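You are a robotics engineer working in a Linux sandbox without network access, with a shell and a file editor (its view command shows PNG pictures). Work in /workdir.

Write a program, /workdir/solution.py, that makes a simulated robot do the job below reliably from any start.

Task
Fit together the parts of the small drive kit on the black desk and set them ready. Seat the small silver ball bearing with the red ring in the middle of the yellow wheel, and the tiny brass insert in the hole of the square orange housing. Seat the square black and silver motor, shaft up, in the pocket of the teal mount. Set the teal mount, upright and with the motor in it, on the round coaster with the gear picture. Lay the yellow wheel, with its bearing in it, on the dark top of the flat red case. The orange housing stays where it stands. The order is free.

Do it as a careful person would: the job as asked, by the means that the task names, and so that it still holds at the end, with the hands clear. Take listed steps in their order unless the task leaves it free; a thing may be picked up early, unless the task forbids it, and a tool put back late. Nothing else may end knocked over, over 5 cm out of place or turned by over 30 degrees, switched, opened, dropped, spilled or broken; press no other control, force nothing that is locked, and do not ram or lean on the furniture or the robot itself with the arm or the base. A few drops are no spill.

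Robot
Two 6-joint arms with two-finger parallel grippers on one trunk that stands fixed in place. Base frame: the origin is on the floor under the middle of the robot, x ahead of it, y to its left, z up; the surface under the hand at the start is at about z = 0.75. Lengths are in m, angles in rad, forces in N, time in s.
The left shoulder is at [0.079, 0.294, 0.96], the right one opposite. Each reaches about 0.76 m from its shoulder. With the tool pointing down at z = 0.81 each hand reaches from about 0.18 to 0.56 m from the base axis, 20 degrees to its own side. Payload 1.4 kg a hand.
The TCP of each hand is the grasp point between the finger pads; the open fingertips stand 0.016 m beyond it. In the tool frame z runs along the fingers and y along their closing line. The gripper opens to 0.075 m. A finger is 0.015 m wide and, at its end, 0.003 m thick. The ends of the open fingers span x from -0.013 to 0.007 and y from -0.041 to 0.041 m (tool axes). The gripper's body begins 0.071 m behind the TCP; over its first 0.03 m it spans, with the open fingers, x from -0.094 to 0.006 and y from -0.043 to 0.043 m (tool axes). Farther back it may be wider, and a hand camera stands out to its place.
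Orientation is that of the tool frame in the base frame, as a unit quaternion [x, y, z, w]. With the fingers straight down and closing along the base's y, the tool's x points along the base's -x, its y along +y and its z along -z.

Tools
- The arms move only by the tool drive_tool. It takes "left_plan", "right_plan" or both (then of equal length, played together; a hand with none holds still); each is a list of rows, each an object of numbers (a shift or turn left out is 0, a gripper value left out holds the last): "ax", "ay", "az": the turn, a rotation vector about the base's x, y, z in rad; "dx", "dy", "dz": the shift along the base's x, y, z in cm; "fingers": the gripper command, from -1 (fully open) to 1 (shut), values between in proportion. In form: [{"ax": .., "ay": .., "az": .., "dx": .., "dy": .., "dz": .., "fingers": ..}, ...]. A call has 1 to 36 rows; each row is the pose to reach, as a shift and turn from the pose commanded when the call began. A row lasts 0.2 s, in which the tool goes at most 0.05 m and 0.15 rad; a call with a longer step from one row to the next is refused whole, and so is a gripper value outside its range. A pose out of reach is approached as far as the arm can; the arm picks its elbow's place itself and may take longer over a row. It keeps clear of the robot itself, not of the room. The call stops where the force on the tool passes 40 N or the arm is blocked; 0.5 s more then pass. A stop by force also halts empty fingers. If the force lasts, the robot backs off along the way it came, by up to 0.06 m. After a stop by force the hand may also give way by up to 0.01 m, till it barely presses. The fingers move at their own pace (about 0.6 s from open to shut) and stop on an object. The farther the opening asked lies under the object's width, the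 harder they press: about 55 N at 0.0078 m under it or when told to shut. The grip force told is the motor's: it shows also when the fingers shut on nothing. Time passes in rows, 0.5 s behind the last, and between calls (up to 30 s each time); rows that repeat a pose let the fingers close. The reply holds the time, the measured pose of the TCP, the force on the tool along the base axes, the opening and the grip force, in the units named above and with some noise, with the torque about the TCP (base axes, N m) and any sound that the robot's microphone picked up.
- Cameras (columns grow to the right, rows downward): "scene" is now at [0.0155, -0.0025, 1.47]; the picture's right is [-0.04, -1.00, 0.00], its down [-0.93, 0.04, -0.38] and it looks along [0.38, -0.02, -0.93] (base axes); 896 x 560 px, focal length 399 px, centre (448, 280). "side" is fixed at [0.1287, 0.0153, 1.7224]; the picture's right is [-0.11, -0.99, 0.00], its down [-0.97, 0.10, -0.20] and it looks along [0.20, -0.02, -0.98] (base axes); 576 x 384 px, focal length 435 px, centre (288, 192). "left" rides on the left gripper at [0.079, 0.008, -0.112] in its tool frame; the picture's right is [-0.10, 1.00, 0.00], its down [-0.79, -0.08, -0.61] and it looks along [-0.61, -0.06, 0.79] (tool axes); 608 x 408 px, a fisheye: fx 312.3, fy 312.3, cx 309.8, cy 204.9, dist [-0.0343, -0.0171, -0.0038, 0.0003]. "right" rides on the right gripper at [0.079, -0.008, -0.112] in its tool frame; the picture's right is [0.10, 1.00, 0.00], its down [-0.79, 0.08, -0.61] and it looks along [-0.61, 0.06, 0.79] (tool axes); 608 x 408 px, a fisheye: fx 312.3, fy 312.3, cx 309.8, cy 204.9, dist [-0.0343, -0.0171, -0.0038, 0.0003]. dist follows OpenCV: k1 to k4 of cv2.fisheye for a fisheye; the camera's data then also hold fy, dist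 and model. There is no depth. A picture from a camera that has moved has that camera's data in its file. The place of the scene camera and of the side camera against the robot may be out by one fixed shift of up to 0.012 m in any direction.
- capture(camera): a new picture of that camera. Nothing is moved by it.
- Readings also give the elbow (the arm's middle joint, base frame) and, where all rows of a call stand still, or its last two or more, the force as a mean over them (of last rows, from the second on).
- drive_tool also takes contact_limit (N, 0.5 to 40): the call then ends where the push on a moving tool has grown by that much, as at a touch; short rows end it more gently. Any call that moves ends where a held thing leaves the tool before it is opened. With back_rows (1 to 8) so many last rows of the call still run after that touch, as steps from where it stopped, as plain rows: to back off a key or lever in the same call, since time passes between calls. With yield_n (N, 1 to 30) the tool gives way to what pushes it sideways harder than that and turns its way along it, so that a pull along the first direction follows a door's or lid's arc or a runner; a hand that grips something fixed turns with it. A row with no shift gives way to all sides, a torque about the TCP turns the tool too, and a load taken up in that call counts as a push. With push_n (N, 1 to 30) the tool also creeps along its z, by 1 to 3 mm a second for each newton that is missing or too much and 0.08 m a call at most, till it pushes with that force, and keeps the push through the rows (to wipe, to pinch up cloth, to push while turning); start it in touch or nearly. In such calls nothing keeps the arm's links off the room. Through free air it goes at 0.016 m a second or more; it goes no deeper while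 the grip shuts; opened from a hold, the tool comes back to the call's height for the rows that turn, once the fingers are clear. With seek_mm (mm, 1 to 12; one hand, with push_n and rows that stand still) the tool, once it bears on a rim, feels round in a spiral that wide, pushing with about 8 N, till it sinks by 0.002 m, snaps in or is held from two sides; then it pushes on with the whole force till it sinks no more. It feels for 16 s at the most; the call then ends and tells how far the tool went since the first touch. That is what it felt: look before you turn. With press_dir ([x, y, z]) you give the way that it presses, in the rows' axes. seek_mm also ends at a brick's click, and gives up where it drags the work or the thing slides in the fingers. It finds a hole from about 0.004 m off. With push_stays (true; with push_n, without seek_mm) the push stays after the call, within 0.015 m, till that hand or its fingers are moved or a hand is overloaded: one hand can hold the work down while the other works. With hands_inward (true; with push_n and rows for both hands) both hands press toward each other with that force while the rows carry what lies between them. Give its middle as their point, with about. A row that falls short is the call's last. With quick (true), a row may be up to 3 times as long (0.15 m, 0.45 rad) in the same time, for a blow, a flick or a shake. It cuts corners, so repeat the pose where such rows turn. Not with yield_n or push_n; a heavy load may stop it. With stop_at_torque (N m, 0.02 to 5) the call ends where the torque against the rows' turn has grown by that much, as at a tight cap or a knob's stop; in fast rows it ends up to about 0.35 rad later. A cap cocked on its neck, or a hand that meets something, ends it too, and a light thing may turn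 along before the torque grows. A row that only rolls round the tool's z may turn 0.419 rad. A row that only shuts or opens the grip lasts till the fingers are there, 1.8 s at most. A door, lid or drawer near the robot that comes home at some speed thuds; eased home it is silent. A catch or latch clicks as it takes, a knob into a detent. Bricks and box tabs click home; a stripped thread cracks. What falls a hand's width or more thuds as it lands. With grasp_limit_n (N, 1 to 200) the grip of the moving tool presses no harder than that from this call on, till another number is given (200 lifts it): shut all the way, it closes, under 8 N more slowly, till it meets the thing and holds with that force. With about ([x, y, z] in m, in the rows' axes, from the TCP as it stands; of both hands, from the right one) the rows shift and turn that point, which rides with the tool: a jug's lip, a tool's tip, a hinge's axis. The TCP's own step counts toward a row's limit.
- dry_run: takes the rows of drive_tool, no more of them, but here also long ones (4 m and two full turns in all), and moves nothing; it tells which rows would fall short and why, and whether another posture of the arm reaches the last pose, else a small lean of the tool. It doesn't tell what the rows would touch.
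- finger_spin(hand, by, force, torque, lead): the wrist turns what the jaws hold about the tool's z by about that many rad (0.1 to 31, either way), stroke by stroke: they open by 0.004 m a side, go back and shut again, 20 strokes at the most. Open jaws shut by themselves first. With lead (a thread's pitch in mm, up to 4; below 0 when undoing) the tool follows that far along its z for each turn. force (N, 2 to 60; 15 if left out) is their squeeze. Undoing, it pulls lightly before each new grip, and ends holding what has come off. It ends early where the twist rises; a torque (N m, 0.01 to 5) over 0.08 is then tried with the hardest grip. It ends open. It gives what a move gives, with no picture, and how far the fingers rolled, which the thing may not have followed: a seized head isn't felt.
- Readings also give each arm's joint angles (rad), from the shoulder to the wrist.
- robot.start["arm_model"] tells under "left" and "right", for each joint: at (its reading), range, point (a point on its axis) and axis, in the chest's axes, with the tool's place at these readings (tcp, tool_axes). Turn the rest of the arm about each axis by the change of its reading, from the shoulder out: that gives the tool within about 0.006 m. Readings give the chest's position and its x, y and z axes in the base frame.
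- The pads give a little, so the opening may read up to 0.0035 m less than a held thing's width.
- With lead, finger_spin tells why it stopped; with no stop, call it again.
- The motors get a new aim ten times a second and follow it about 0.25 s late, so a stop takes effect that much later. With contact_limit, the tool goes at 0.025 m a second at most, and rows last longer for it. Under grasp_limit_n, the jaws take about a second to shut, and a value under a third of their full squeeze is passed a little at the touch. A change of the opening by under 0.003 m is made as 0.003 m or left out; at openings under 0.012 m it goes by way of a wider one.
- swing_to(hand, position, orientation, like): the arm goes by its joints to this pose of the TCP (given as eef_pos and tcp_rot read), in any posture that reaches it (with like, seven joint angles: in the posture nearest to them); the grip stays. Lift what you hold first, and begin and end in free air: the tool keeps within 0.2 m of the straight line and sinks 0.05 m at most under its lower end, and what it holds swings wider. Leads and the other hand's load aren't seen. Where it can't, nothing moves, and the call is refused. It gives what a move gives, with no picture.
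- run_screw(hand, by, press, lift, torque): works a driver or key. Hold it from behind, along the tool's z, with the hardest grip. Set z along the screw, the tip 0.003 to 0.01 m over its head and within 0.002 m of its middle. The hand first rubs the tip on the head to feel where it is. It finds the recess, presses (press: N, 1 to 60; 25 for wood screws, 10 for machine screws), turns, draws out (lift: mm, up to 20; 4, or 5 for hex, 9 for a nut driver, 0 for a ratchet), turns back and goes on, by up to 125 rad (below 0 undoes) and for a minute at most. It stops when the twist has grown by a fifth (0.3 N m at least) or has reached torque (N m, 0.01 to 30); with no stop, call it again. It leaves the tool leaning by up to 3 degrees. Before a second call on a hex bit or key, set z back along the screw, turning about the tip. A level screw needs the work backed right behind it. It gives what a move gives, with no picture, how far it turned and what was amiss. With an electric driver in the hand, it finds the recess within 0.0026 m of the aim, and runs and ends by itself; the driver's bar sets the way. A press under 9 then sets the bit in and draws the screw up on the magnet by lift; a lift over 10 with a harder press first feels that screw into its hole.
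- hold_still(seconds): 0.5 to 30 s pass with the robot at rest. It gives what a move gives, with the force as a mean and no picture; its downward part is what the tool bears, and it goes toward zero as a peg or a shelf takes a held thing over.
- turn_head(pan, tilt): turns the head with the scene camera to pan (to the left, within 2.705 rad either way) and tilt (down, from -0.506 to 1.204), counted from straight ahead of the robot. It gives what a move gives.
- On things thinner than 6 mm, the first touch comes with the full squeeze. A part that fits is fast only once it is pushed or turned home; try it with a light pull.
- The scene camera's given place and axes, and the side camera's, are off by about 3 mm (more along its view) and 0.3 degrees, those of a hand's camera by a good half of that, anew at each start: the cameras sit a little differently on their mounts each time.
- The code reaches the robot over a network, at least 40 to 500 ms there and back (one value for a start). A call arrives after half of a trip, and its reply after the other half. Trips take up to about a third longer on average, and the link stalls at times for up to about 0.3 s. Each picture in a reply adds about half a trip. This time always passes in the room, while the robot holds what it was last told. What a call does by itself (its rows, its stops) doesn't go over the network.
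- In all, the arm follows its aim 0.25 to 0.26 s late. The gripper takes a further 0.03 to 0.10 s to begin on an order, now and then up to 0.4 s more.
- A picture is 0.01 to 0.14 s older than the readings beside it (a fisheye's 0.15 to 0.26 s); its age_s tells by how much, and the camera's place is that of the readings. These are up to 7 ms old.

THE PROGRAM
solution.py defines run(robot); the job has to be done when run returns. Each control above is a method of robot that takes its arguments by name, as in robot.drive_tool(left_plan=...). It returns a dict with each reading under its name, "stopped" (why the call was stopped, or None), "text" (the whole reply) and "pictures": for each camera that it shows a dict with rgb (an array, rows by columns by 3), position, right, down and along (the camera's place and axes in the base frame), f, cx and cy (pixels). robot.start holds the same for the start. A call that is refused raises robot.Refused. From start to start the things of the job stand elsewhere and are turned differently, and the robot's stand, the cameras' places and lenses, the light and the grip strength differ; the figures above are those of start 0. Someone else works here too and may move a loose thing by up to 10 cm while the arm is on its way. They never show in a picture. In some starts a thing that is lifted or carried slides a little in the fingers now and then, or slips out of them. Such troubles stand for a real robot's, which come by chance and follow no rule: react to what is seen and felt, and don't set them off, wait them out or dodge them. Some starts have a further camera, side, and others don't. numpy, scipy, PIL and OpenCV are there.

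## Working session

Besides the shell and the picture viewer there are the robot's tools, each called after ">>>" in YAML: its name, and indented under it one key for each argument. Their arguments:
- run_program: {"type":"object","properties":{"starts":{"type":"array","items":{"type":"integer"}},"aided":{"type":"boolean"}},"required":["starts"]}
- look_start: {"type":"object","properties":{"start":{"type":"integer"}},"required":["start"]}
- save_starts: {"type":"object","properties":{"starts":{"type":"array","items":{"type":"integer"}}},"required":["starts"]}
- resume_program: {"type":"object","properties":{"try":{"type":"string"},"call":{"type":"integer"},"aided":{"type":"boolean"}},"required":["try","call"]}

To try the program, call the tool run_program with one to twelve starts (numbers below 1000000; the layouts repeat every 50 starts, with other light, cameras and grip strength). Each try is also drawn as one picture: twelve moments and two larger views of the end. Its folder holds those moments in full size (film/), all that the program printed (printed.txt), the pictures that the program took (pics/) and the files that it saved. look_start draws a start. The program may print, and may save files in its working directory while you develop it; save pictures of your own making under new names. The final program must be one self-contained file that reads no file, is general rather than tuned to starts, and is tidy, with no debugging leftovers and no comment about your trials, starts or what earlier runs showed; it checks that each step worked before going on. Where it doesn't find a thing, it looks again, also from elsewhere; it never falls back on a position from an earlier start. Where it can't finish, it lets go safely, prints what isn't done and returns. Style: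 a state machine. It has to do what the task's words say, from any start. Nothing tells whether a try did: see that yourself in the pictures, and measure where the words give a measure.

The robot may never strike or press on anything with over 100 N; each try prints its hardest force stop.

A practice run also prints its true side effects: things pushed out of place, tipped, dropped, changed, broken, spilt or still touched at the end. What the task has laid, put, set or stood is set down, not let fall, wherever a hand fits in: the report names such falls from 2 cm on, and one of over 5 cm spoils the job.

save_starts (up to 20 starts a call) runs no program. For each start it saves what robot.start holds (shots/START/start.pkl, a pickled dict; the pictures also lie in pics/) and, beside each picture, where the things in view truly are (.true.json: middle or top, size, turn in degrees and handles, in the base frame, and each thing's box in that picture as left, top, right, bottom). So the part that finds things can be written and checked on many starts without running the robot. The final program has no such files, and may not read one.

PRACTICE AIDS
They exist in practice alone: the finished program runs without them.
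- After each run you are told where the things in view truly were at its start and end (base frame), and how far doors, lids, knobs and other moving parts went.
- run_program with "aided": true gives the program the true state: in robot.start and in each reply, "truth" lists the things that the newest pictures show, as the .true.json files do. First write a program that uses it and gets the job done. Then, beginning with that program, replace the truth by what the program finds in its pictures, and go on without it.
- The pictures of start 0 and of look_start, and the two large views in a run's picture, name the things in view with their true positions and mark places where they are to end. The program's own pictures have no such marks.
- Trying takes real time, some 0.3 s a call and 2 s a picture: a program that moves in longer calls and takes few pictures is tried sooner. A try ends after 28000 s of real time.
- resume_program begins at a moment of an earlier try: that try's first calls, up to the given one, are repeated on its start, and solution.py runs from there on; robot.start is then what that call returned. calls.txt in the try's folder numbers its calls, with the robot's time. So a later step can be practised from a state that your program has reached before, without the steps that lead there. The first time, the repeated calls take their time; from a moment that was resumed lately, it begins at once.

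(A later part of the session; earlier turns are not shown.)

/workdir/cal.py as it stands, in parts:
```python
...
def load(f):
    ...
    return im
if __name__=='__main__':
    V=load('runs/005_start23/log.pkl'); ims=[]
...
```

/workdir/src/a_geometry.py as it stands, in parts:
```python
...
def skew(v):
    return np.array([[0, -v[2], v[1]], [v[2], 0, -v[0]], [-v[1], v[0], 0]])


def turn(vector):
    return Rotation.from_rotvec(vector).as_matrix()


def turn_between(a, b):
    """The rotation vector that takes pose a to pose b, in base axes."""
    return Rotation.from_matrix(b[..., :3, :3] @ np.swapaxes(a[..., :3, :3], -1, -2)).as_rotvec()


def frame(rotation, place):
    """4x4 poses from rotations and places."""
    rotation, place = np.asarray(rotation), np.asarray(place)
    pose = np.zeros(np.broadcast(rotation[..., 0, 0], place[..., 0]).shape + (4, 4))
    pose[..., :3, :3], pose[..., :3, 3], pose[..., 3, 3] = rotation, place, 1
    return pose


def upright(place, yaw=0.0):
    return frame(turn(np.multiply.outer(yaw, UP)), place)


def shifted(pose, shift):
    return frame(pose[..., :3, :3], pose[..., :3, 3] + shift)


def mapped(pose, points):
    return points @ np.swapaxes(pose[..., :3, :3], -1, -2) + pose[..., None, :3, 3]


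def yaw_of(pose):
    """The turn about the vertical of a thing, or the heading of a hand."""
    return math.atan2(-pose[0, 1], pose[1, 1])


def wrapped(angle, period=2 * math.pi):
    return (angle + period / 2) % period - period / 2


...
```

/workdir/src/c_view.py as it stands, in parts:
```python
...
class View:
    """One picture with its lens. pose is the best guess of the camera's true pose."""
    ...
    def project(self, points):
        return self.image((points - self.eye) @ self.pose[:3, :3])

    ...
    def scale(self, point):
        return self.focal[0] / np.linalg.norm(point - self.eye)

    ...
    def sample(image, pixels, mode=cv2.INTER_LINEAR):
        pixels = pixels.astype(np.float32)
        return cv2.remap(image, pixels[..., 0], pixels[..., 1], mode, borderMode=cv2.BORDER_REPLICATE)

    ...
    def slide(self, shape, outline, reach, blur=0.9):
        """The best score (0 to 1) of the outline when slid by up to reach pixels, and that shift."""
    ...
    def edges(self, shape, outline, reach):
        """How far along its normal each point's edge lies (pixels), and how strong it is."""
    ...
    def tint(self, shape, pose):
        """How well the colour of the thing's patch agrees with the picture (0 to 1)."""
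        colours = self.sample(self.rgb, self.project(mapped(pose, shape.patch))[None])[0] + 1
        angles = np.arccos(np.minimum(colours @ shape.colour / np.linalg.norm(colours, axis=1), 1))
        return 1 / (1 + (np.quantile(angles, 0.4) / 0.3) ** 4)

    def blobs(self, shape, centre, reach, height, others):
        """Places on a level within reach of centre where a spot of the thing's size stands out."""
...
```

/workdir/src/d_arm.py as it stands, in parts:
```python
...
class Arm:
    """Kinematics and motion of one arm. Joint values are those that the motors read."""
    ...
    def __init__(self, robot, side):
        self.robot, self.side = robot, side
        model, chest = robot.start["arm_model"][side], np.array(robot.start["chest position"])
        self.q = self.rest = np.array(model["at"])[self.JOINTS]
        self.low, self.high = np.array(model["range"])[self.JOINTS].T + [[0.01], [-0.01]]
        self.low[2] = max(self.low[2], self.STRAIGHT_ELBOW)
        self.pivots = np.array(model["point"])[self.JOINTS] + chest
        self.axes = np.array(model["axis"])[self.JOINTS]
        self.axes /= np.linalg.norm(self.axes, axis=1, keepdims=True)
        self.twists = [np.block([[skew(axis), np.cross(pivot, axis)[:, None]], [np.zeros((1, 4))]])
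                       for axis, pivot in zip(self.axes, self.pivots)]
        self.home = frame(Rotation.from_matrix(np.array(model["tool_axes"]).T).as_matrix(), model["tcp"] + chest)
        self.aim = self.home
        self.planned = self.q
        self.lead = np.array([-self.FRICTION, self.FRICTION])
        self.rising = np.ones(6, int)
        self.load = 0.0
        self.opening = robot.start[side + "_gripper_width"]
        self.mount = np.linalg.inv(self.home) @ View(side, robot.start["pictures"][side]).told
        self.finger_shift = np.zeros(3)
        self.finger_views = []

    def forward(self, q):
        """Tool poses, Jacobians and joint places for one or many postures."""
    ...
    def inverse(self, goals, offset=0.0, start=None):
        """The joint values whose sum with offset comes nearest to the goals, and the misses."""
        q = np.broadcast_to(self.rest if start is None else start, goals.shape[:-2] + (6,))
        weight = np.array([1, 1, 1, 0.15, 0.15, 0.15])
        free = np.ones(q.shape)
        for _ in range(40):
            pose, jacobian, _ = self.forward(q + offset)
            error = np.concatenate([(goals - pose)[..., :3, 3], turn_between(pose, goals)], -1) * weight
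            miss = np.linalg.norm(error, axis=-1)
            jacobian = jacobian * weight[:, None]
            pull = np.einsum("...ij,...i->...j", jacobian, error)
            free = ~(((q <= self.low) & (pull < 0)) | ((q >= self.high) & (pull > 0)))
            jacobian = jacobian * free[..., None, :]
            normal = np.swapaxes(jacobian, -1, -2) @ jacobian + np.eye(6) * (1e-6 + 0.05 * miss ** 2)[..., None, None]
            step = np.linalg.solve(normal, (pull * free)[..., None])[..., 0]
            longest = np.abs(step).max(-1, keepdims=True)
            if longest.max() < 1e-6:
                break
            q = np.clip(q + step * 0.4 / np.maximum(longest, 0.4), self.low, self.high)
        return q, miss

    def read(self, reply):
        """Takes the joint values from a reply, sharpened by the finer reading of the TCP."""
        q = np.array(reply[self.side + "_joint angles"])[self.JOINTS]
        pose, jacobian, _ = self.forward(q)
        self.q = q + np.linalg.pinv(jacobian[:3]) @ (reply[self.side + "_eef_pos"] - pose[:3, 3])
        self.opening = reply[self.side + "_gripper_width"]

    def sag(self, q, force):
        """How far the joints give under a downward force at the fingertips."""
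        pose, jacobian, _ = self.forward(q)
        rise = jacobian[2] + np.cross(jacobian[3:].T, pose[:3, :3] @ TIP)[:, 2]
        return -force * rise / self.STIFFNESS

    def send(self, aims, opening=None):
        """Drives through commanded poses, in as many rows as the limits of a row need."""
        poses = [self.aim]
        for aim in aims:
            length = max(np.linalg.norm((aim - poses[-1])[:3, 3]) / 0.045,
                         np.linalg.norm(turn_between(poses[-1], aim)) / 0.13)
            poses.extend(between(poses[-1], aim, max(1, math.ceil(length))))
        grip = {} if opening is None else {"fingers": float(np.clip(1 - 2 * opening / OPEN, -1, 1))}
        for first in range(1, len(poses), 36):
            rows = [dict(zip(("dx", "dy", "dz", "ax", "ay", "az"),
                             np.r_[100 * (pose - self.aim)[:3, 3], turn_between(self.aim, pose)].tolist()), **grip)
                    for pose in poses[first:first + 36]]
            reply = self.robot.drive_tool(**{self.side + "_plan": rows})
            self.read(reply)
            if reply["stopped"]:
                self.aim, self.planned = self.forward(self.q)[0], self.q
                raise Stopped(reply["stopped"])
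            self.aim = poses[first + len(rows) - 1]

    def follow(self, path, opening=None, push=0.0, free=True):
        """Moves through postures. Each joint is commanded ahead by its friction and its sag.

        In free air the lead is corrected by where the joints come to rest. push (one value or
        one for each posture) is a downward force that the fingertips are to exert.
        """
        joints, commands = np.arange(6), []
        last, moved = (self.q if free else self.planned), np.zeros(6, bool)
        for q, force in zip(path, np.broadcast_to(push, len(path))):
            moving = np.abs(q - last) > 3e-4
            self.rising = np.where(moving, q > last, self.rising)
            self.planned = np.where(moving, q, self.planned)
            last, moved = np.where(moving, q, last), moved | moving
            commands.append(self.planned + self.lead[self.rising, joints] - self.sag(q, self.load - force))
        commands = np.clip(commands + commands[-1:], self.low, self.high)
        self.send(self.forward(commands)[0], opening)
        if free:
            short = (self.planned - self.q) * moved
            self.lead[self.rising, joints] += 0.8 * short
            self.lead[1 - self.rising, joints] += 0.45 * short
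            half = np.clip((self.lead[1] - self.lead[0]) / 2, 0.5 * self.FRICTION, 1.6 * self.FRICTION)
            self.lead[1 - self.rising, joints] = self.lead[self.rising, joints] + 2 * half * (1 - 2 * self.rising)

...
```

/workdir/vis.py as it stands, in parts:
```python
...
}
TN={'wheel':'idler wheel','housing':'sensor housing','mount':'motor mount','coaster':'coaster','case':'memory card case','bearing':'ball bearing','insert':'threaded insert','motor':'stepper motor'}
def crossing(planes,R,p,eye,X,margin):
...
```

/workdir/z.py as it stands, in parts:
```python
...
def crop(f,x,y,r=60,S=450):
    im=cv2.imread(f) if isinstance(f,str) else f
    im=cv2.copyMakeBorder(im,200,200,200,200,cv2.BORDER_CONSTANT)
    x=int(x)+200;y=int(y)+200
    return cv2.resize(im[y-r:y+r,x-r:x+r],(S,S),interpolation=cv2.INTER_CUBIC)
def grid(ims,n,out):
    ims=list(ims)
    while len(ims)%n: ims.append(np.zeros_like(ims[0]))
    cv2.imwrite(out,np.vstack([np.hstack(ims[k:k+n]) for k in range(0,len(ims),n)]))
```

```bash
cd /workdir && python - <<'E'
import re
s=open('src/d_arm.py').read()
a=s.index('        joints, commands = np.arange(6), []'); b=s.index('        commands = np.clip(commands')
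s=s[:a]+'''        joints, commands, moved = np.arange(6), [], np.zeros(6, bool)
        if free:
            self.planned = self.q
        for q, force in zip(path, np.broadcast_to(push, len(path))):
            moving = np.abs(q - self.planned) > 3e-4
            moved |= moving
            self.rising = np.where(moving, q > self.planned, self.rising)
            self.planned = np.where(moving, q, self.planned)
            self.ahead = np.where(moving, q + self.lead[self.rising, joints], self.ahead)
            commands.append(self.ahead - self.sag(q, self.load - force))
'''+s[b:]
s=s.replace("        self.planned = self.q\n        self.lead","        self.planned = self.ahead = self.q\n        self.lead")
s=s.replace("self.aim, self.planned = self.forward(self.q)[0], self.q\n","self.aim, self.planned, self.ahead = self.forward(self.q)[0], self.q, self.q\n")
s=s.replace("        free = np.ones(q.shape)\n","")
open('src/d_arm.py','w').write(s)
E
cat > src/e_world.py <<'E'
# ------------------------------------------------------------------- what is where (filter)

class World:
    """A Kalman filter over the poses of the things and the errors of the hands and cameras.

    A thing's pose is kept in the frame of its parent: the room (None), a hand or another
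    thing. Jacobians give the twist (velocity at the origin, turn) for a change of the state.
    """

    DRIFT = np.array([2.5 * MM] * 3 + [0.005] * 3)
    BACKLASH = np.array([1.2, 0.6, 0.6, 1.0, 1.0, 2.0]) * 1e-3
    FIXED_CAMERA = [7 * MM] * 3 + [0.006] * 3
    HAND = [0.035] * 6 + [5 * MM] * 3 + list(DRIFT)

    def __init__(self, arms):
        self.arms = arms
        spreads = {"scene": self.FIXED_CAMERA, "side": self.FIXED_CAMERA, "left": self.HAND, "right": self.HAND,
                   **{name: [0.0] * 6 for name in SHAPES}}
        ends = np.cumsum([len(spread) for spread in spreads.values()])
        self.slots = {name: np.arange(end - len(spreads[name]), end) for name, end in zip(spreads, ends)}
        self.state = np.zeros(ends[-1])
        self.covariance = np.diag(np.concatenate(list(spreads.values())) ** 2)
        self.local, self.parent = {}, {}
        self.last_look = {side: arm.home for side, arm in arms.items()}
        self.posture = {}

    # Poses.

    @staticmethod
    def lever(axes, place):
        return np.block([[axes, skew(place) @ axes], [np.zeros((3, 3)), axes]])

    def hand(self, side, q):
        """The true tool poses for joint readings."""
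        error = self.state[self.slots[side]]
        pose = self.arms[side].forward(q + error[:6])[0]
        return frame(turn(error[12:]) @ pose[..., :3, :3], pose[..., :3, 3] + pose[..., :3, :3] @ error[6:9] + error[9:12])

    def joints(self, side, poses, start=None):
        """The joint readings for true tool poses, and by how much they miss them."""
        error = self.state[self.slots[side]]
        axes = turn(-error[12:]) @ poses[..., :3, :3]
        return self.arms[side].inverse(frame(axes, poses[..., :3, 3] - axes @ error[6:9] - error[9:12]), error[:6], start)

    def locate(self, name):
        """The pose of a thing or hand in the base frame, and its Jacobian."""
        jacobian = np.zeros((6, len(self.state)))
        if name is None:
            return np.eye(4), jacobian
        slot = self.slots[name]
        if name in SIDES:
            q = self.posture.get(name, self.arms[name].q)
            pose, rates = self.hand(name, q), self.arms[name].forward(q + self.state[slot[:6]])[1]
            jacobian[:, slot] = self.lever(np.eye(3), pose[:3, 3]) @ np.c_[rates, np.pad(pose[:3, :3], ((0, 3), (0, 0))), np.eye(6)]
            return pose, jacobian
        base, jacobian = self.locate(self.parent[name])
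        pose = base @ self.corrected(self.local[name], slot)
        jacobian[:, slot] = self.lever(base[:3, :3], pose[:3, 3])
        return pose, jacobian

    def corrected(self, pose, slot):
        return frame(turn(self.state[slot[3:]]) @ pose[:3, :3], pose[:3, 3] + self.state[slot[:3]])

    def pose(self, name):
        return self.locate(name)[0]

    def relative(self, name, to):
        return np.linalg.inv(self.pose(to)) @ self.pose(name)

    def aim_camera(self, view):
        """Gives the view its true pose and the hands that hide things; returns the Jacobian."""
        if view.camera in SIDES:
            pose, jacobian = self.locate(view.camera)
            view.pose = pose @ self.arms[view.camera].mount
            fingers = shifted(pose, pose[:3, :3] @ self.arms[view.camera].finger_shift)
            view.blocks = [(planes, shifted(fingers, sign * pose[:3, 1] * view.opening / 2))
                           for planes, sign in zip(FINGER_SOLIDS, (1, -1))] + [(PALM_SOLID, pose)]
            return jacobian
        slot, jacobian = self.slots[view.camera], np.zeros((6, len(self.state)))
        view.pose = self.corrected(view.told, slot)
        jacobian[:, slot] = self.lever(np.eye(3), view.eye)
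        return jacobian

    def family(self, name):
        """The thing or hand with all that rides on it."""
        return [name] + [member for child, parent in self.parent.items() if parent == name for member in self.family(child)]

    def solids(self, but=()):
        poses = {name: self.pose(name) for name in self.local if name not in but}
        return [(planes, pose) for name, pose in poses.items() for planes in SHAPES[name].solids]

    # Changes.

    def put(self, name, local, spread, parent=None):
        """Starts a thing afresh at a pose in its parent's frame."""
        slot = self.slots[name]
        self.local[name], self.parent[name] = local, parent
        self.state[slot] = self.covariance[slot] = self.covariance[:, slot] = 0
        self.loosen(name, spread)

    def loosen(self, name, spread):
        slot = self.slots[name]
        self.covariance[slot, slot] += np.square(spread)

    def attach(self, name, parent):
        """Lets a thing ride on another parent from now on."""
        (pose, jacobian), (base, base_jacobian) = self.locate(name), self.locate(parent)
        slot, change = self.slots[name], np.eye(len(self.state))
        change[slot] = np.linalg.solve(self.lever(base[:3, :3], pose[:3, 3]), jacobian - base_jacobian)
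        self.covariance = change @ self.covariance @ change.T
        self.local[name], self.parent[name], self.state[slot] = np.linalg.inv(base) @ pose, parent, 0

    def drift(self, side, q):
        """A hand's error wanders as it moves from one picture to the next."""
        pose, rates, _ = self.arms[side].forward(q)
        way = np.linalg.norm((pose - self.last_look[side])[:3, 3]) + 0.1 * np.linalg.norm(turn_between(self.last_look[side], pose))
        slot, kept = self.slots[side][9:], math.exp(-way / 0.8)
        self.state[slot] *= kept
        self.covariance[slot] *= kept
        self.covariance[:, slot] *= kept
        self.covariance[np.ix_(slot, slot)] += np.diag(self.DRIFT ** 2 * (1 - kept ** 2)) + rates * self.BACKLASH ** 2 @ rates.T
        self.last_look[side] = pose

    def posterior(self, prior, information, pull):
        """The state and covariance after measurements that were linearised at the present state."""
        covariance = np.linalg.solve(np.eye(len(prior)) + self.covariance @ information, self.covariance)
        return prior + covariance @ (pull + information @ (self.state - prior)), (covariance + covariance.T) / 2

    # Matching models to a picture.

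    def outline(self, view, name, pose, others):
        return view.outline(SHAPES[name], pose, others, filled=len(self.family(name)) > 1)

    def match(self, view, name, pose, others, reach, yaws=(0.0,)):
        """Slides and turns a thing's outline; gives the score, the shift in pixels and the turn."""
        shape, best = SHAPES[name], (0.0, np.zeros(2), 0.0)
        size = shape.radius * view.scale(pose[:3, 3])
        blur = 0.9 if reach < 6 or size < 30 else 1.8
        for yaw in yaws:
            outline = self.outline(view, name, pose @ upright(np.zeros(3), yaw), others)
            if len(outline.index) >= 10 and outline.share > 0.3:
                score, shift = view.slide(shape, outline, reach, blur)
                best = max(best, (score, shift, yaw), key=lambda found: found[0])
        return best

    def match_all(self, view, names, covariance):
        """Each thing's best match near where it is expected, as weighted measurements."""
        camera, found = self.aim_camera(view), {}
        for name in names:
            pose, jacobian = self.locate(name)
            middle = pose[:3, 3] + pose[:3, 2] * SHAPES[name].top
            rows = np.vstack([view.jacobian(middle[None])[0] @ np.c_[np.eye(3), -skew(middle)],
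                              np.r_[0, 0, 0, pose[:3, 2]]]) @ (jacobian - camera)
            spread = np.sqrt(np.diag(rows @ covariance @ rows.T))
            count = min(3, int(2.5 * spread[2] / 0.07)) if SHAPES[name].period else 0
            score, shift, yaw = self.match(view, name, pose, self.solids([name]), 3.5 * spread[:2].max() + 3,
                                           0.07 * np.arange(-count, count + 1))
            if score > 0.45:
                weight = np.array([1 / 1.2, 1 / 1.2, 1 / 0.04 if count else 0])
                found[name] = (rows * weight[:, None], np.r_[shift, yaw] * weight)
        return found

    def agreeing(self, found, prior):
        """Drops matches until the rest agree with each other and with the filter."""
        def misfit(names):
            if not names:
                return 0.0
            rows, offsets = (np.concatenate(column) for column in zip(*(found[name] for name in names)))
            offsets = offsets + rows @ (self.state - prior)
            return offsets @ np.linalg.solve(rows @ self.covariance @ rows.T + np.eye(len(rows)), offsets)

        names = list(found)
        while names:
            fewer = min(([name for name in names if name != out] for out in names), key=misfit)
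            if misfit(names) - misfit(fewer) < 18:
                break
            names = fewer
        return names

    def measure(self, view, name, camera, reach):
        """What a thing's edges tell the filter, and the share of them that lie where expected."""
        shape, (pose, jacobian) = SHAPES[name], self.locate(name)
        outline = self.outline(view, name, pose, self.solids([name]))
        if len(outline.index) < 8:
            return 0.0, 0.0, 0.0
        offset, strength = view.edges(shape, outline, reach)
        slope = np.einsum("ni,nij->nj", outline.normals, view.jacobian(outline.points))
        groups = shape.group[outline.index, None] == np.arange(len(shape.edges))
        swell = groups * np.hypot(0.15, 0.1 * MM * np.linalg.norm(slope, axis=1, keepdims=True))
        rows = np.c_[slope, np.cross(outline.points, slope), swell, 0.15 * outline.normals, offset]
        weight = strength ** 2 / (strength ** 2 + 25) / 0.5 ** 2 / (1 + (offset / (0.35 * reach)) ** 2)
        sums = rows.T * weight @ rows
        bias = sums[6:-1]
        sums = sums - bias.T @ np.linalg.solve(bias[:, 6:-1] + np.eye(len(bias)), bias)
        jacobian = jacobian - camera
        return (jacobian.T @ sums[:6, :6] @ jacobian, jacobian.T @ sums[:6, -1],
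                np.mean((strength > 0) & (np.abs(offset) < 1)))

    def observe(self, view):
        """Updates the filter from a picture. Tells for each thing in plain view if it was there."""
        if view.camera in SIDES:
            arm = self.arms[view.camera]
            self.posture[arm.side] = arm.inverse(view.told @ np.linalg.inv(arm.mount), start=arm.q)[0]
            self.drift(arm.side, self.posture[arm.side])
        prior, covariance = self.state.copy(), self.covariance
        names = list(self.local)
        for _ in range(2):
            found = self.match_all(view, names, covariance)
            names = self.agreeing(found, prior)
            rows = [found[name] for name in names]
            self.state, covariance = self.posterior(prior, sum((a.T @ a for a, _ in rows), 0 * covariance),
                                                    sum((a.T @ b for a, b in rows), 0 * prior))
            seen, names = names, list(self.local)
        for reach in (3.5, 2.5, 2, 2):
            camera = self.aim_camera(view)
            fits = {name: self.measure(view, name, camera, reach) for name in seen}
            if reach == 2:
                seen = [name for name in seen if fits[name][2] > 0.4]
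            self.state, covariance = self.posterior(prior, sum((fits[name][0] for name in seen), 0 * covariance),
                                                    sum((fits[name][1] for name in seen), 0 * prior))
        self.covariance = covariance
        self.aim_camera(view)
        shares = {name: self.outline(view, name, self.pose(name), self.solids([name])).share for name in self.local}
        self.posture.clear()
        return {name: name in seen for name in self.local if name in seen or shares[name] > 0.6}

    def search(self, view, name, centre, reach, height=DESK):
        """The best pose for a thing standing at that height within reach of centre, or None."""
        shape, others = SHAPES[name], self.solids(self.family(name))
        yaws = np.arange(0, shape.period, 0.2) if shape.period else [0.0]
        best, best_score = None, 0.45
        for place in view.blobs(shape, centre, reach, height, others)[:6 if shape.period else 25]:
            pose = upright(place)
            for slack, trials in ((0.4 * shape.radius, yaws), (0, (-0.07, 0, 0.07) if shape.period else yaws)):
                score, shift, yaw = self.match(view, name, pose, others, 3 + slack * view.scale(place), trials)
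                rates = view.jacobian(pose[None, :3, 3] + UP * shape.top)[0, :, :2]
                pose = shifted(pose, np.r_[np.linalg.solve(rates, shift), 0]) @ upright(np.zeros(3), yaw)
            score *= view.tint(shape, pose)
            if score > best_score:
                best, best_score = pose, score
        self.last_score = best_score
        return best


E
cat > build.py <<'E'
import glob,sys
s=''.join(open(f).read() for f in sorted(glob.glob('src/[a-z]_*.py'))).rstrip()+'\n'
open('prog.py','w').write(s)
if 'final' not in sys.argv: s+='\n\n'+open('devtail.py').read()
open('solution.py' if len(sys.argv)>1 else '/dev/null','w').write(s)
E
cat > t_search.py <<'E'
import sys,time,pickle; from prog import *; from tr import *
TN={'wheel':'idler wheel','housing':'sensor housing','mount':'motor mount','coaster':'coaster','case':'memory card case','bearing':'ball bearing','insert':'threaded insert','motor':'stepper motor'}
class R: pass
def test(st,cam,pic,T,label):
    r=R(); r.start=st; W=World({h:Arm(r,h) for h in SIDES}); v=View(cam,pic); W.aim_camera(v); t0=time.time(); out=[]
    for n in SHAPES:
        p=W.search(v,n,(0.45,0.0),0.36); t=T.get(TN[n])
        if p is None: out.append(f'{n[:4]} ----- '+('?' if t is None else '!')); continue
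        W.put(n,p,[.02,.02,0,0,0,.1])
        e=np.hypot(*(p[:2,3]-t['centre'][:2]))*1000 if t else -1
        ey=np.degrees(wrapped(yaw_of(p)-np.radians(t['yaw']),SHAPES[n].period)) if t and SHAPES[n].period else 0
        out.append(f'{n[:4]} {W.last_score:.2f} {e:.0f}'+(f'/{ey:.0f}' if abs(ey)>6 else '')+('**' if e>20 else ''))
    seen=W.observe(v)
    print(label,' | '.join(out),f'{time.time()-t0:.1f}s',[n for n in W.local if not seen.get(n)])
if __name__=='__main__':
  for s in (3,5,10,16,23,29):
    L=pickle.load(open(f'runs/005_start{s}/log.pkl','rb'))
    for e in L:
        if e['kind']=='cap' and e['c'] in('scene','side'): test(L[0]['o'],e['c'],e['o']['pictures'][e['c']],{t['name']:t for t in e['o']['truth']},f"{s} {e['c']}")
E
export OMP_NUM_THREADS=1 OPENBLAS_NUM_THREADS=1; echo > devtail.py; python build.py && timeout 300 python t_search.py
```

```text
Traceback (most recent call last):
  File "/workdir/t_search.py", line 19, in <module>
    if e['kind']=='cap' and e['c'] in('scene','side'): test(L[0]['o'],e['c'],e['o']['pictures'][e['c']],{t['name']:t for t in e['o']['truth']},f"{s} {e['c']}")
                                                       ~~~~^^^^^^^^^^^^^^^^^^^^^^^^^^^^^^^^^^^^^^^^^^^^^^^^^^^^^^^^^^^^^^^^^^^^^^^^^^^^^^^^^^^^^^^^^^^^^^^^^^^^
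  File "/workdir/t_search.py", line 7, in test
    p=W.search(v,n,(0.45,0.0),0.36); t=T.get(TN[n])
  File "/workdir/prog.py", line 789, in search
    for place in view.blobs(shape, centre, reach, height, others)[:6 if shape.period else 25]:
                 ~~~~~~~~~~^^^^^^^^^^^^^^^^^^^^^^^^^^^^^^^^^^^^^^
  File "/workdir/prog.py", line 381, in blobs
    grid = np.dstack(np.meshgrid(centre[0] + steps, centre[1] + steps) + [np.full((len(steps),) * 2, height)])
                     ~~~~~~~~~~~~~~~~~~~~~~~~~~~~~~~~~~~~~~~~~~~~~~~~~~^~~~~~~~~~~~~~~~~~~~~~~~~~~~~~~~~~~~~~
TypeError: can only concatenate tuple (not "list") to tuple
```

```bash
cd /workdir && export OMP_NUM_THREADS=1 OPENBLAS_NUM_THREADS=1 && python - <<'E'
s=open('src/c_view.py').read()
s=s.replace("grid = np.dstack(np.meshgrid(centre[0] + steps, centre[1] + steps) + [np.full((len(steps),) * 2, height)])","grid = np.stack(np.meshgrid(centre[0] + steps, centre[1] + steps, height), -1)[:, :, 0]")
open('src/c_view.py','w').write(s)
E
python build.py && timeout 300 python t_search.py
```

```text
3 scene coas 0.92 3 | case 0.90 6 | moun 0.88 3 | hous 0.88 4 | whee 0.89 4 | moto ----- ! | bear 0.60 6 | inse 0.55 342** 0.8s ['insert']
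3 side coas 0.93 8 | case 0.84 4 | moun 0.71 9 | hous 0.87 7 | whee 0.91 7 | moto ----- ! | bear ----- ! | inse 0.63 238** 0.6s ['insert']
5 scene coas 0.91 4 | case 0.88 6 | moun 0.83 4 | hous 0.83 6 | whee 0.89 5 | moto ----- ! | bear ----- ! | inse 0.49 305** 0.6s ['insert']
5 side coas 0.93 4 | case 0.90 2 | moun 0.84 4 | hous 0.91 3 | whee 0.91 2 | moto 0.65 5 | bear 0.75 0 | inse 0.50 312** 0.6s ['insert']
10 scene coas 0.92 6 | case ----- ! | moun 0.83 4 | hous 0.87 5 | whee 0.91 3 | moto 0.48 195/35** | bear 0.54 6 | inse 0.52 253** 0.7s []
10 side coas 0.93 4 | case 0.88 3 | moun 0.70 6 | hous 0.91 3 | whee 0.92 4 | moto ----- ! | bear ----- ! | inse 0.52 246** 0.6s []
16 scene coas 0.93 5 | case 0.88 6 | moun 0.78 4 | hous 0.85 5 | whee 0.91 5 | moto ----- ! | bear 0.51 4 | inse 0.55 4 0.7s []
16 side coas 0.93 1 | case 0.82 1 | moun 0.84 2 | hous 0.75 1 | whee 0.89 0 | moto 0.56 100/-32** | bear 0.47 0 | inse 0.55 485** 0.6s ['insert']
23 scene coas 0.93 6 | case 0.88 6 | moun 0.84 5 | hous 0.90 4 | whee 0.89 4 | moto ----- ! | bear 0.57 5 | inse 0.53 394** 0.7s ['insert']
23 side coas 0.92 7 | case 0.85 7 | moun 0.61 11 | hous 0.84 11 | whee 0.92 9 | moto 0.46 250/-33** | bear 0.70 8 | inse 0.52 276** 0.6s ['insert']
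29 scene coas 0.93 9 | case 0.86 11 | moun 0.82 6 | hous 0.86 8 | whee 0.92 8 | moto ----- ! | bear 0.51 9 | inse 0.56 264** 0.7s []
29 side coas 0.93 2 | case 0.89 2 | moun 0.76 4 | hous 0.88 3 | whee 0.92 3 | moto ----- ! | bear 0.58 3 | inse 0.46 303** 0.6s []
```

```bash
cd /workdir && export OMP_NUM_THREADS=1 OPENBLAS_NUM_THREADS=1 && cat > t2.py <<'E'
from t_search import *; from z import *
np.set_printoptions(precision=2,suppress=True,linewidth=200)
ims=[]
for n in ('motor','bearing','insert'):
  for s in (3,5,10,16,23,29):
    L=pickle.load(open(f'runs/005_start{s}/log.pkl','rb'))
    e=[e for e in L if e['kind']=='cap' and e['c']=='scene'][0]
    T={t['name']:t for t in e['o']['truth']}
    r=R(); r.start=L[0]['o']; W=World({h:Arm(r,h) for h in SIDES}); v=View('scene',e['o']['pictures']['scene']); W.aim_camera(v)
    P={m:upright([*T[TN[m]]['centre'][:2],.75],np.radians(T[TN[m]]['yaw'])) for m in SHAPES}
    for m in list(SHAPES)[:5]: W.put(m,P[m],[.001,.001,0,0,0,.02])
    W.observe(v); sh=SHAPES[n]
    b=v.blobs(sh,(.45,0),.36,DESK,W.solids()); d=np.hypot(*(b[:,:2]-P[n][:2,3]).T)
    o=v.outline(sh,P[n]); c=v.project(P[n][:3,3]+UP*sh.top)
    gs=[v.slide(sh,Outline(*[a[sh.group[o.index]==g] for a in o[:4]],1),1)[0] for g in range(len(sh.edges))]
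    col=np.median(v.sample(v.rgb,v.project(mapped(P[n],sh.patch))[None])[0],0)
    print(n,s,'rank',d.argmin(),round(d.min()*1000),len(b),'score',v.slide(sh,o,3),np.array(gs),'tint %.2f'%v.tint(sh,P[n]),col)
    ims.append(crop(v.rgb[...,::-1].astype(np.uint8),*c,{'motor':24,'bearing':12,'insert':12}[n],300))
grid(ims,6,'v/a.png')
E
timeout 300 python t2.py
```

```text
Traceback (most recent call last):
  File "/workdir/t2.py", line 15, in <module>
    gs=[v.slide(sh,Outline(*[a[sh.group[o.index]==g] for a in o[:4]],1),1)[0] for g in range(len(sh.edges))]
        ~~~~~~~^^^^^^^^^^^^^^^^^^^^^^^^^^^^^^^^^^^^^^^^^^^^^^^^^^^^^^^^^^^
  File "/workdir/prog.py", line 349, in slide
    return best / len(wanted), np.array(place) - reach
           ~~~~~^~~~~~~~~~~~~
ZeroDivisionError: float division by zero
```

View /workdir/v/a.png

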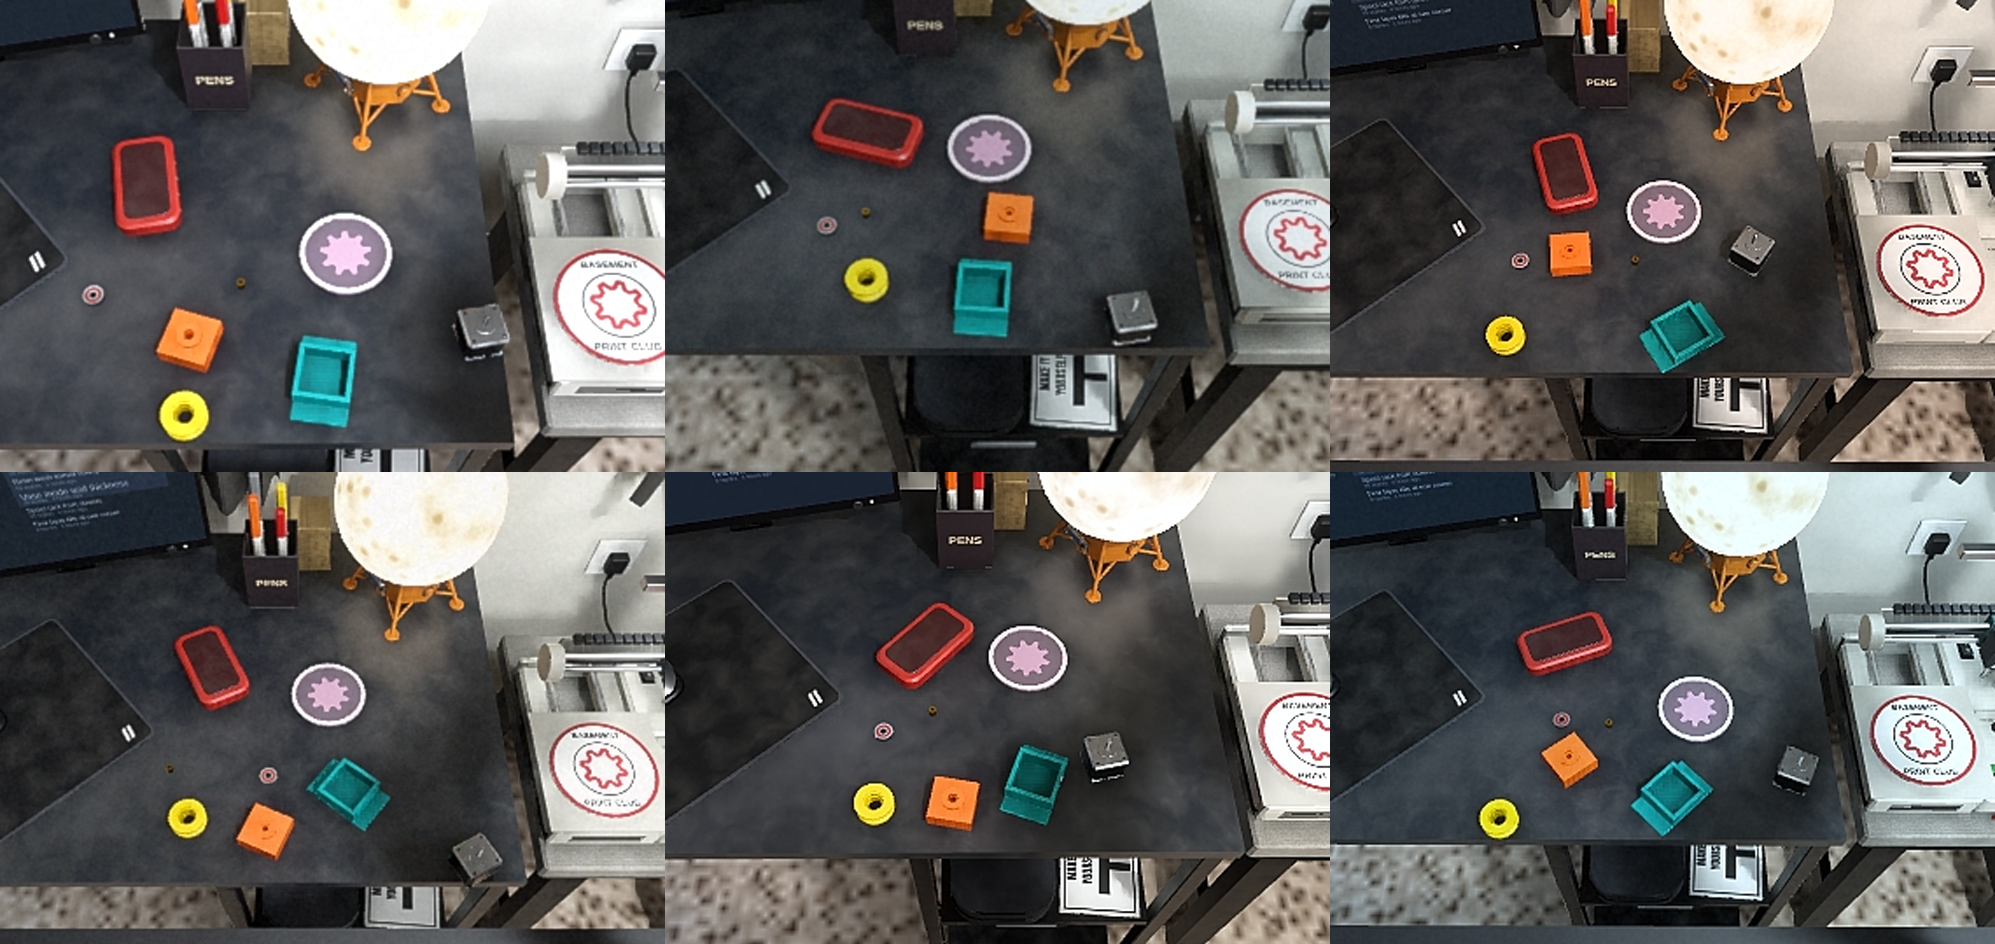

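```bash
cd /workdir && export OMP_NUM_THREADS=1 OPENBLAS_NUM_THREADS=1 && sed -i 's/for g in range(len(sh.edges))\]/for g in np.unique(sh.group[o.index])]/' t2.py && cat >> t2.py <<'E'
import cal
V=pickle.load(open('V.pkl','rb'))
for n,rad in (('motor',1.5),('bearing',1.6),('insert',2.2)):
    c=[]
    for v in V:
        if n not in v.P: continue
        p=v.P[n][1]+UP*SHAPES[n].top*.7; d=np.linalg.norm(p-v.p); uv=v.project(p)
        if d<.2 and abs(uv[0]-304)<200 and 60<uv[1]<380: c.append((v,uv,d))
    for k in np.linspace(0,len(c)-1,6).astype(int):
        v,uv,d=c[k]; ims.append(crop(v.rgb[...,::-1].copy(),*uv,int(rad*SHAPES[n].radius*312/d),300))
grid(ims,6,'v/a.png')
E
timeout 300 python t2.py
```

```text
motor 3 rank 18 4 47 score (0.5545137882232666, array([0, 0])) [0.86 0.35] tint 1.00 [109.86 110.11 109.85]
motor 5 rank 11 3 48 score (0.4468266010284424, array([0, 0])) [0.86 0.18] tint 1.00 [91.12 95.83 95.19]
motor 10 rank 11 4 47 score (0.4216873986380441, array([0, 0])) [0.88 0.91 0.14] tint 1.00 [127.57 119.69 113.56]
motor 16 rank 19 4 54 score (0.5727400430818883, array([0, 0])) [0.87 0.85 0.36] tint 1.00 [99.32 98.15 94.27]
motor 23 rank 13 4 45 score (0.465561580657959, array([ 0, -1])) [0.87 0.25] tint 1.00 [108.09 104.36  97.53]
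motor 29 rank 17 4 46 score (0.43978447914123536, array([0, 0])) [0.87 0.16] tint 1.00 [89.35 96.7  97.95]
bearing 3 rank 23 2 98 score (0.7532265883225661, array([0, 0])) [0.79 0.52 0.9  0.84] tint 0.78 [162.17 115.58 118.19]
bearing 5 rank 16 0 113 score (0.6471240520477295, array([0, 0])) [0.74 0.22 0.86 0.82] tint 0.58 [134.71 104.63 108.93]
bearing 10 rank 8 1 96 score (0.6721813082695007, array([0, 0])) [0.81 0.18 0.88 0.85] tint 0.99 [138.2   83.67  81.51]
bearing 16 rank 9 0 101 score (0.7256088852882385, array([0, 0])) [0.81 0.37 0.91 0.85] tint 0.83 [165.62 114.55 112.82]
bearing 23 rank 10 1 78 score (0.6974043626051682, array([0, 0])) [0.82 0.22 0.9  0.87] tint 0.92 [144.81  91.34  95.94]
bearing 29 rank 12 1 123 score (0.6217625141143799, array([0, 0])) [ 0.81 -0.    0.86  0.84] tint 0.87 [130.71  85.74  90.3 ]
insert 3 rank 12 1 332 score (0.44076668421427406, array([-1,  0])) [ 0.84 -0.17] tint 0.98 [104.38  85.17  52.97]
insert 5 rank 3 0 459 score (0.46853529612223305, array([0, 1])) [ 0.81 -0.13] tint 0.96 [96.96 83.42 52.88]
insert 10 rank 13 0 365 score (0.4515970230102539, array([0, 1])) [ 0.81 -0.16] tint 0.98 [105.43  83.58  55.65]
insert 16 rank 23 1 466 score (0.5597007751464844, array([0, 0])) [0.76 0.16] tint 0.94 [80.02 67.97 46.61]
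insert 23 rank 12 2 232 score (0.5028865496317546, array([0, 0])) [ 0.81 -0.04] tint 0.97 [105.12  87.15  56.98]
insert 29 rank 11 1 380 score (0.4819071133931478, array([0, 1])) [ 0.8  -0.08] tint 0.92 [89.96 77.97 54.23]
```

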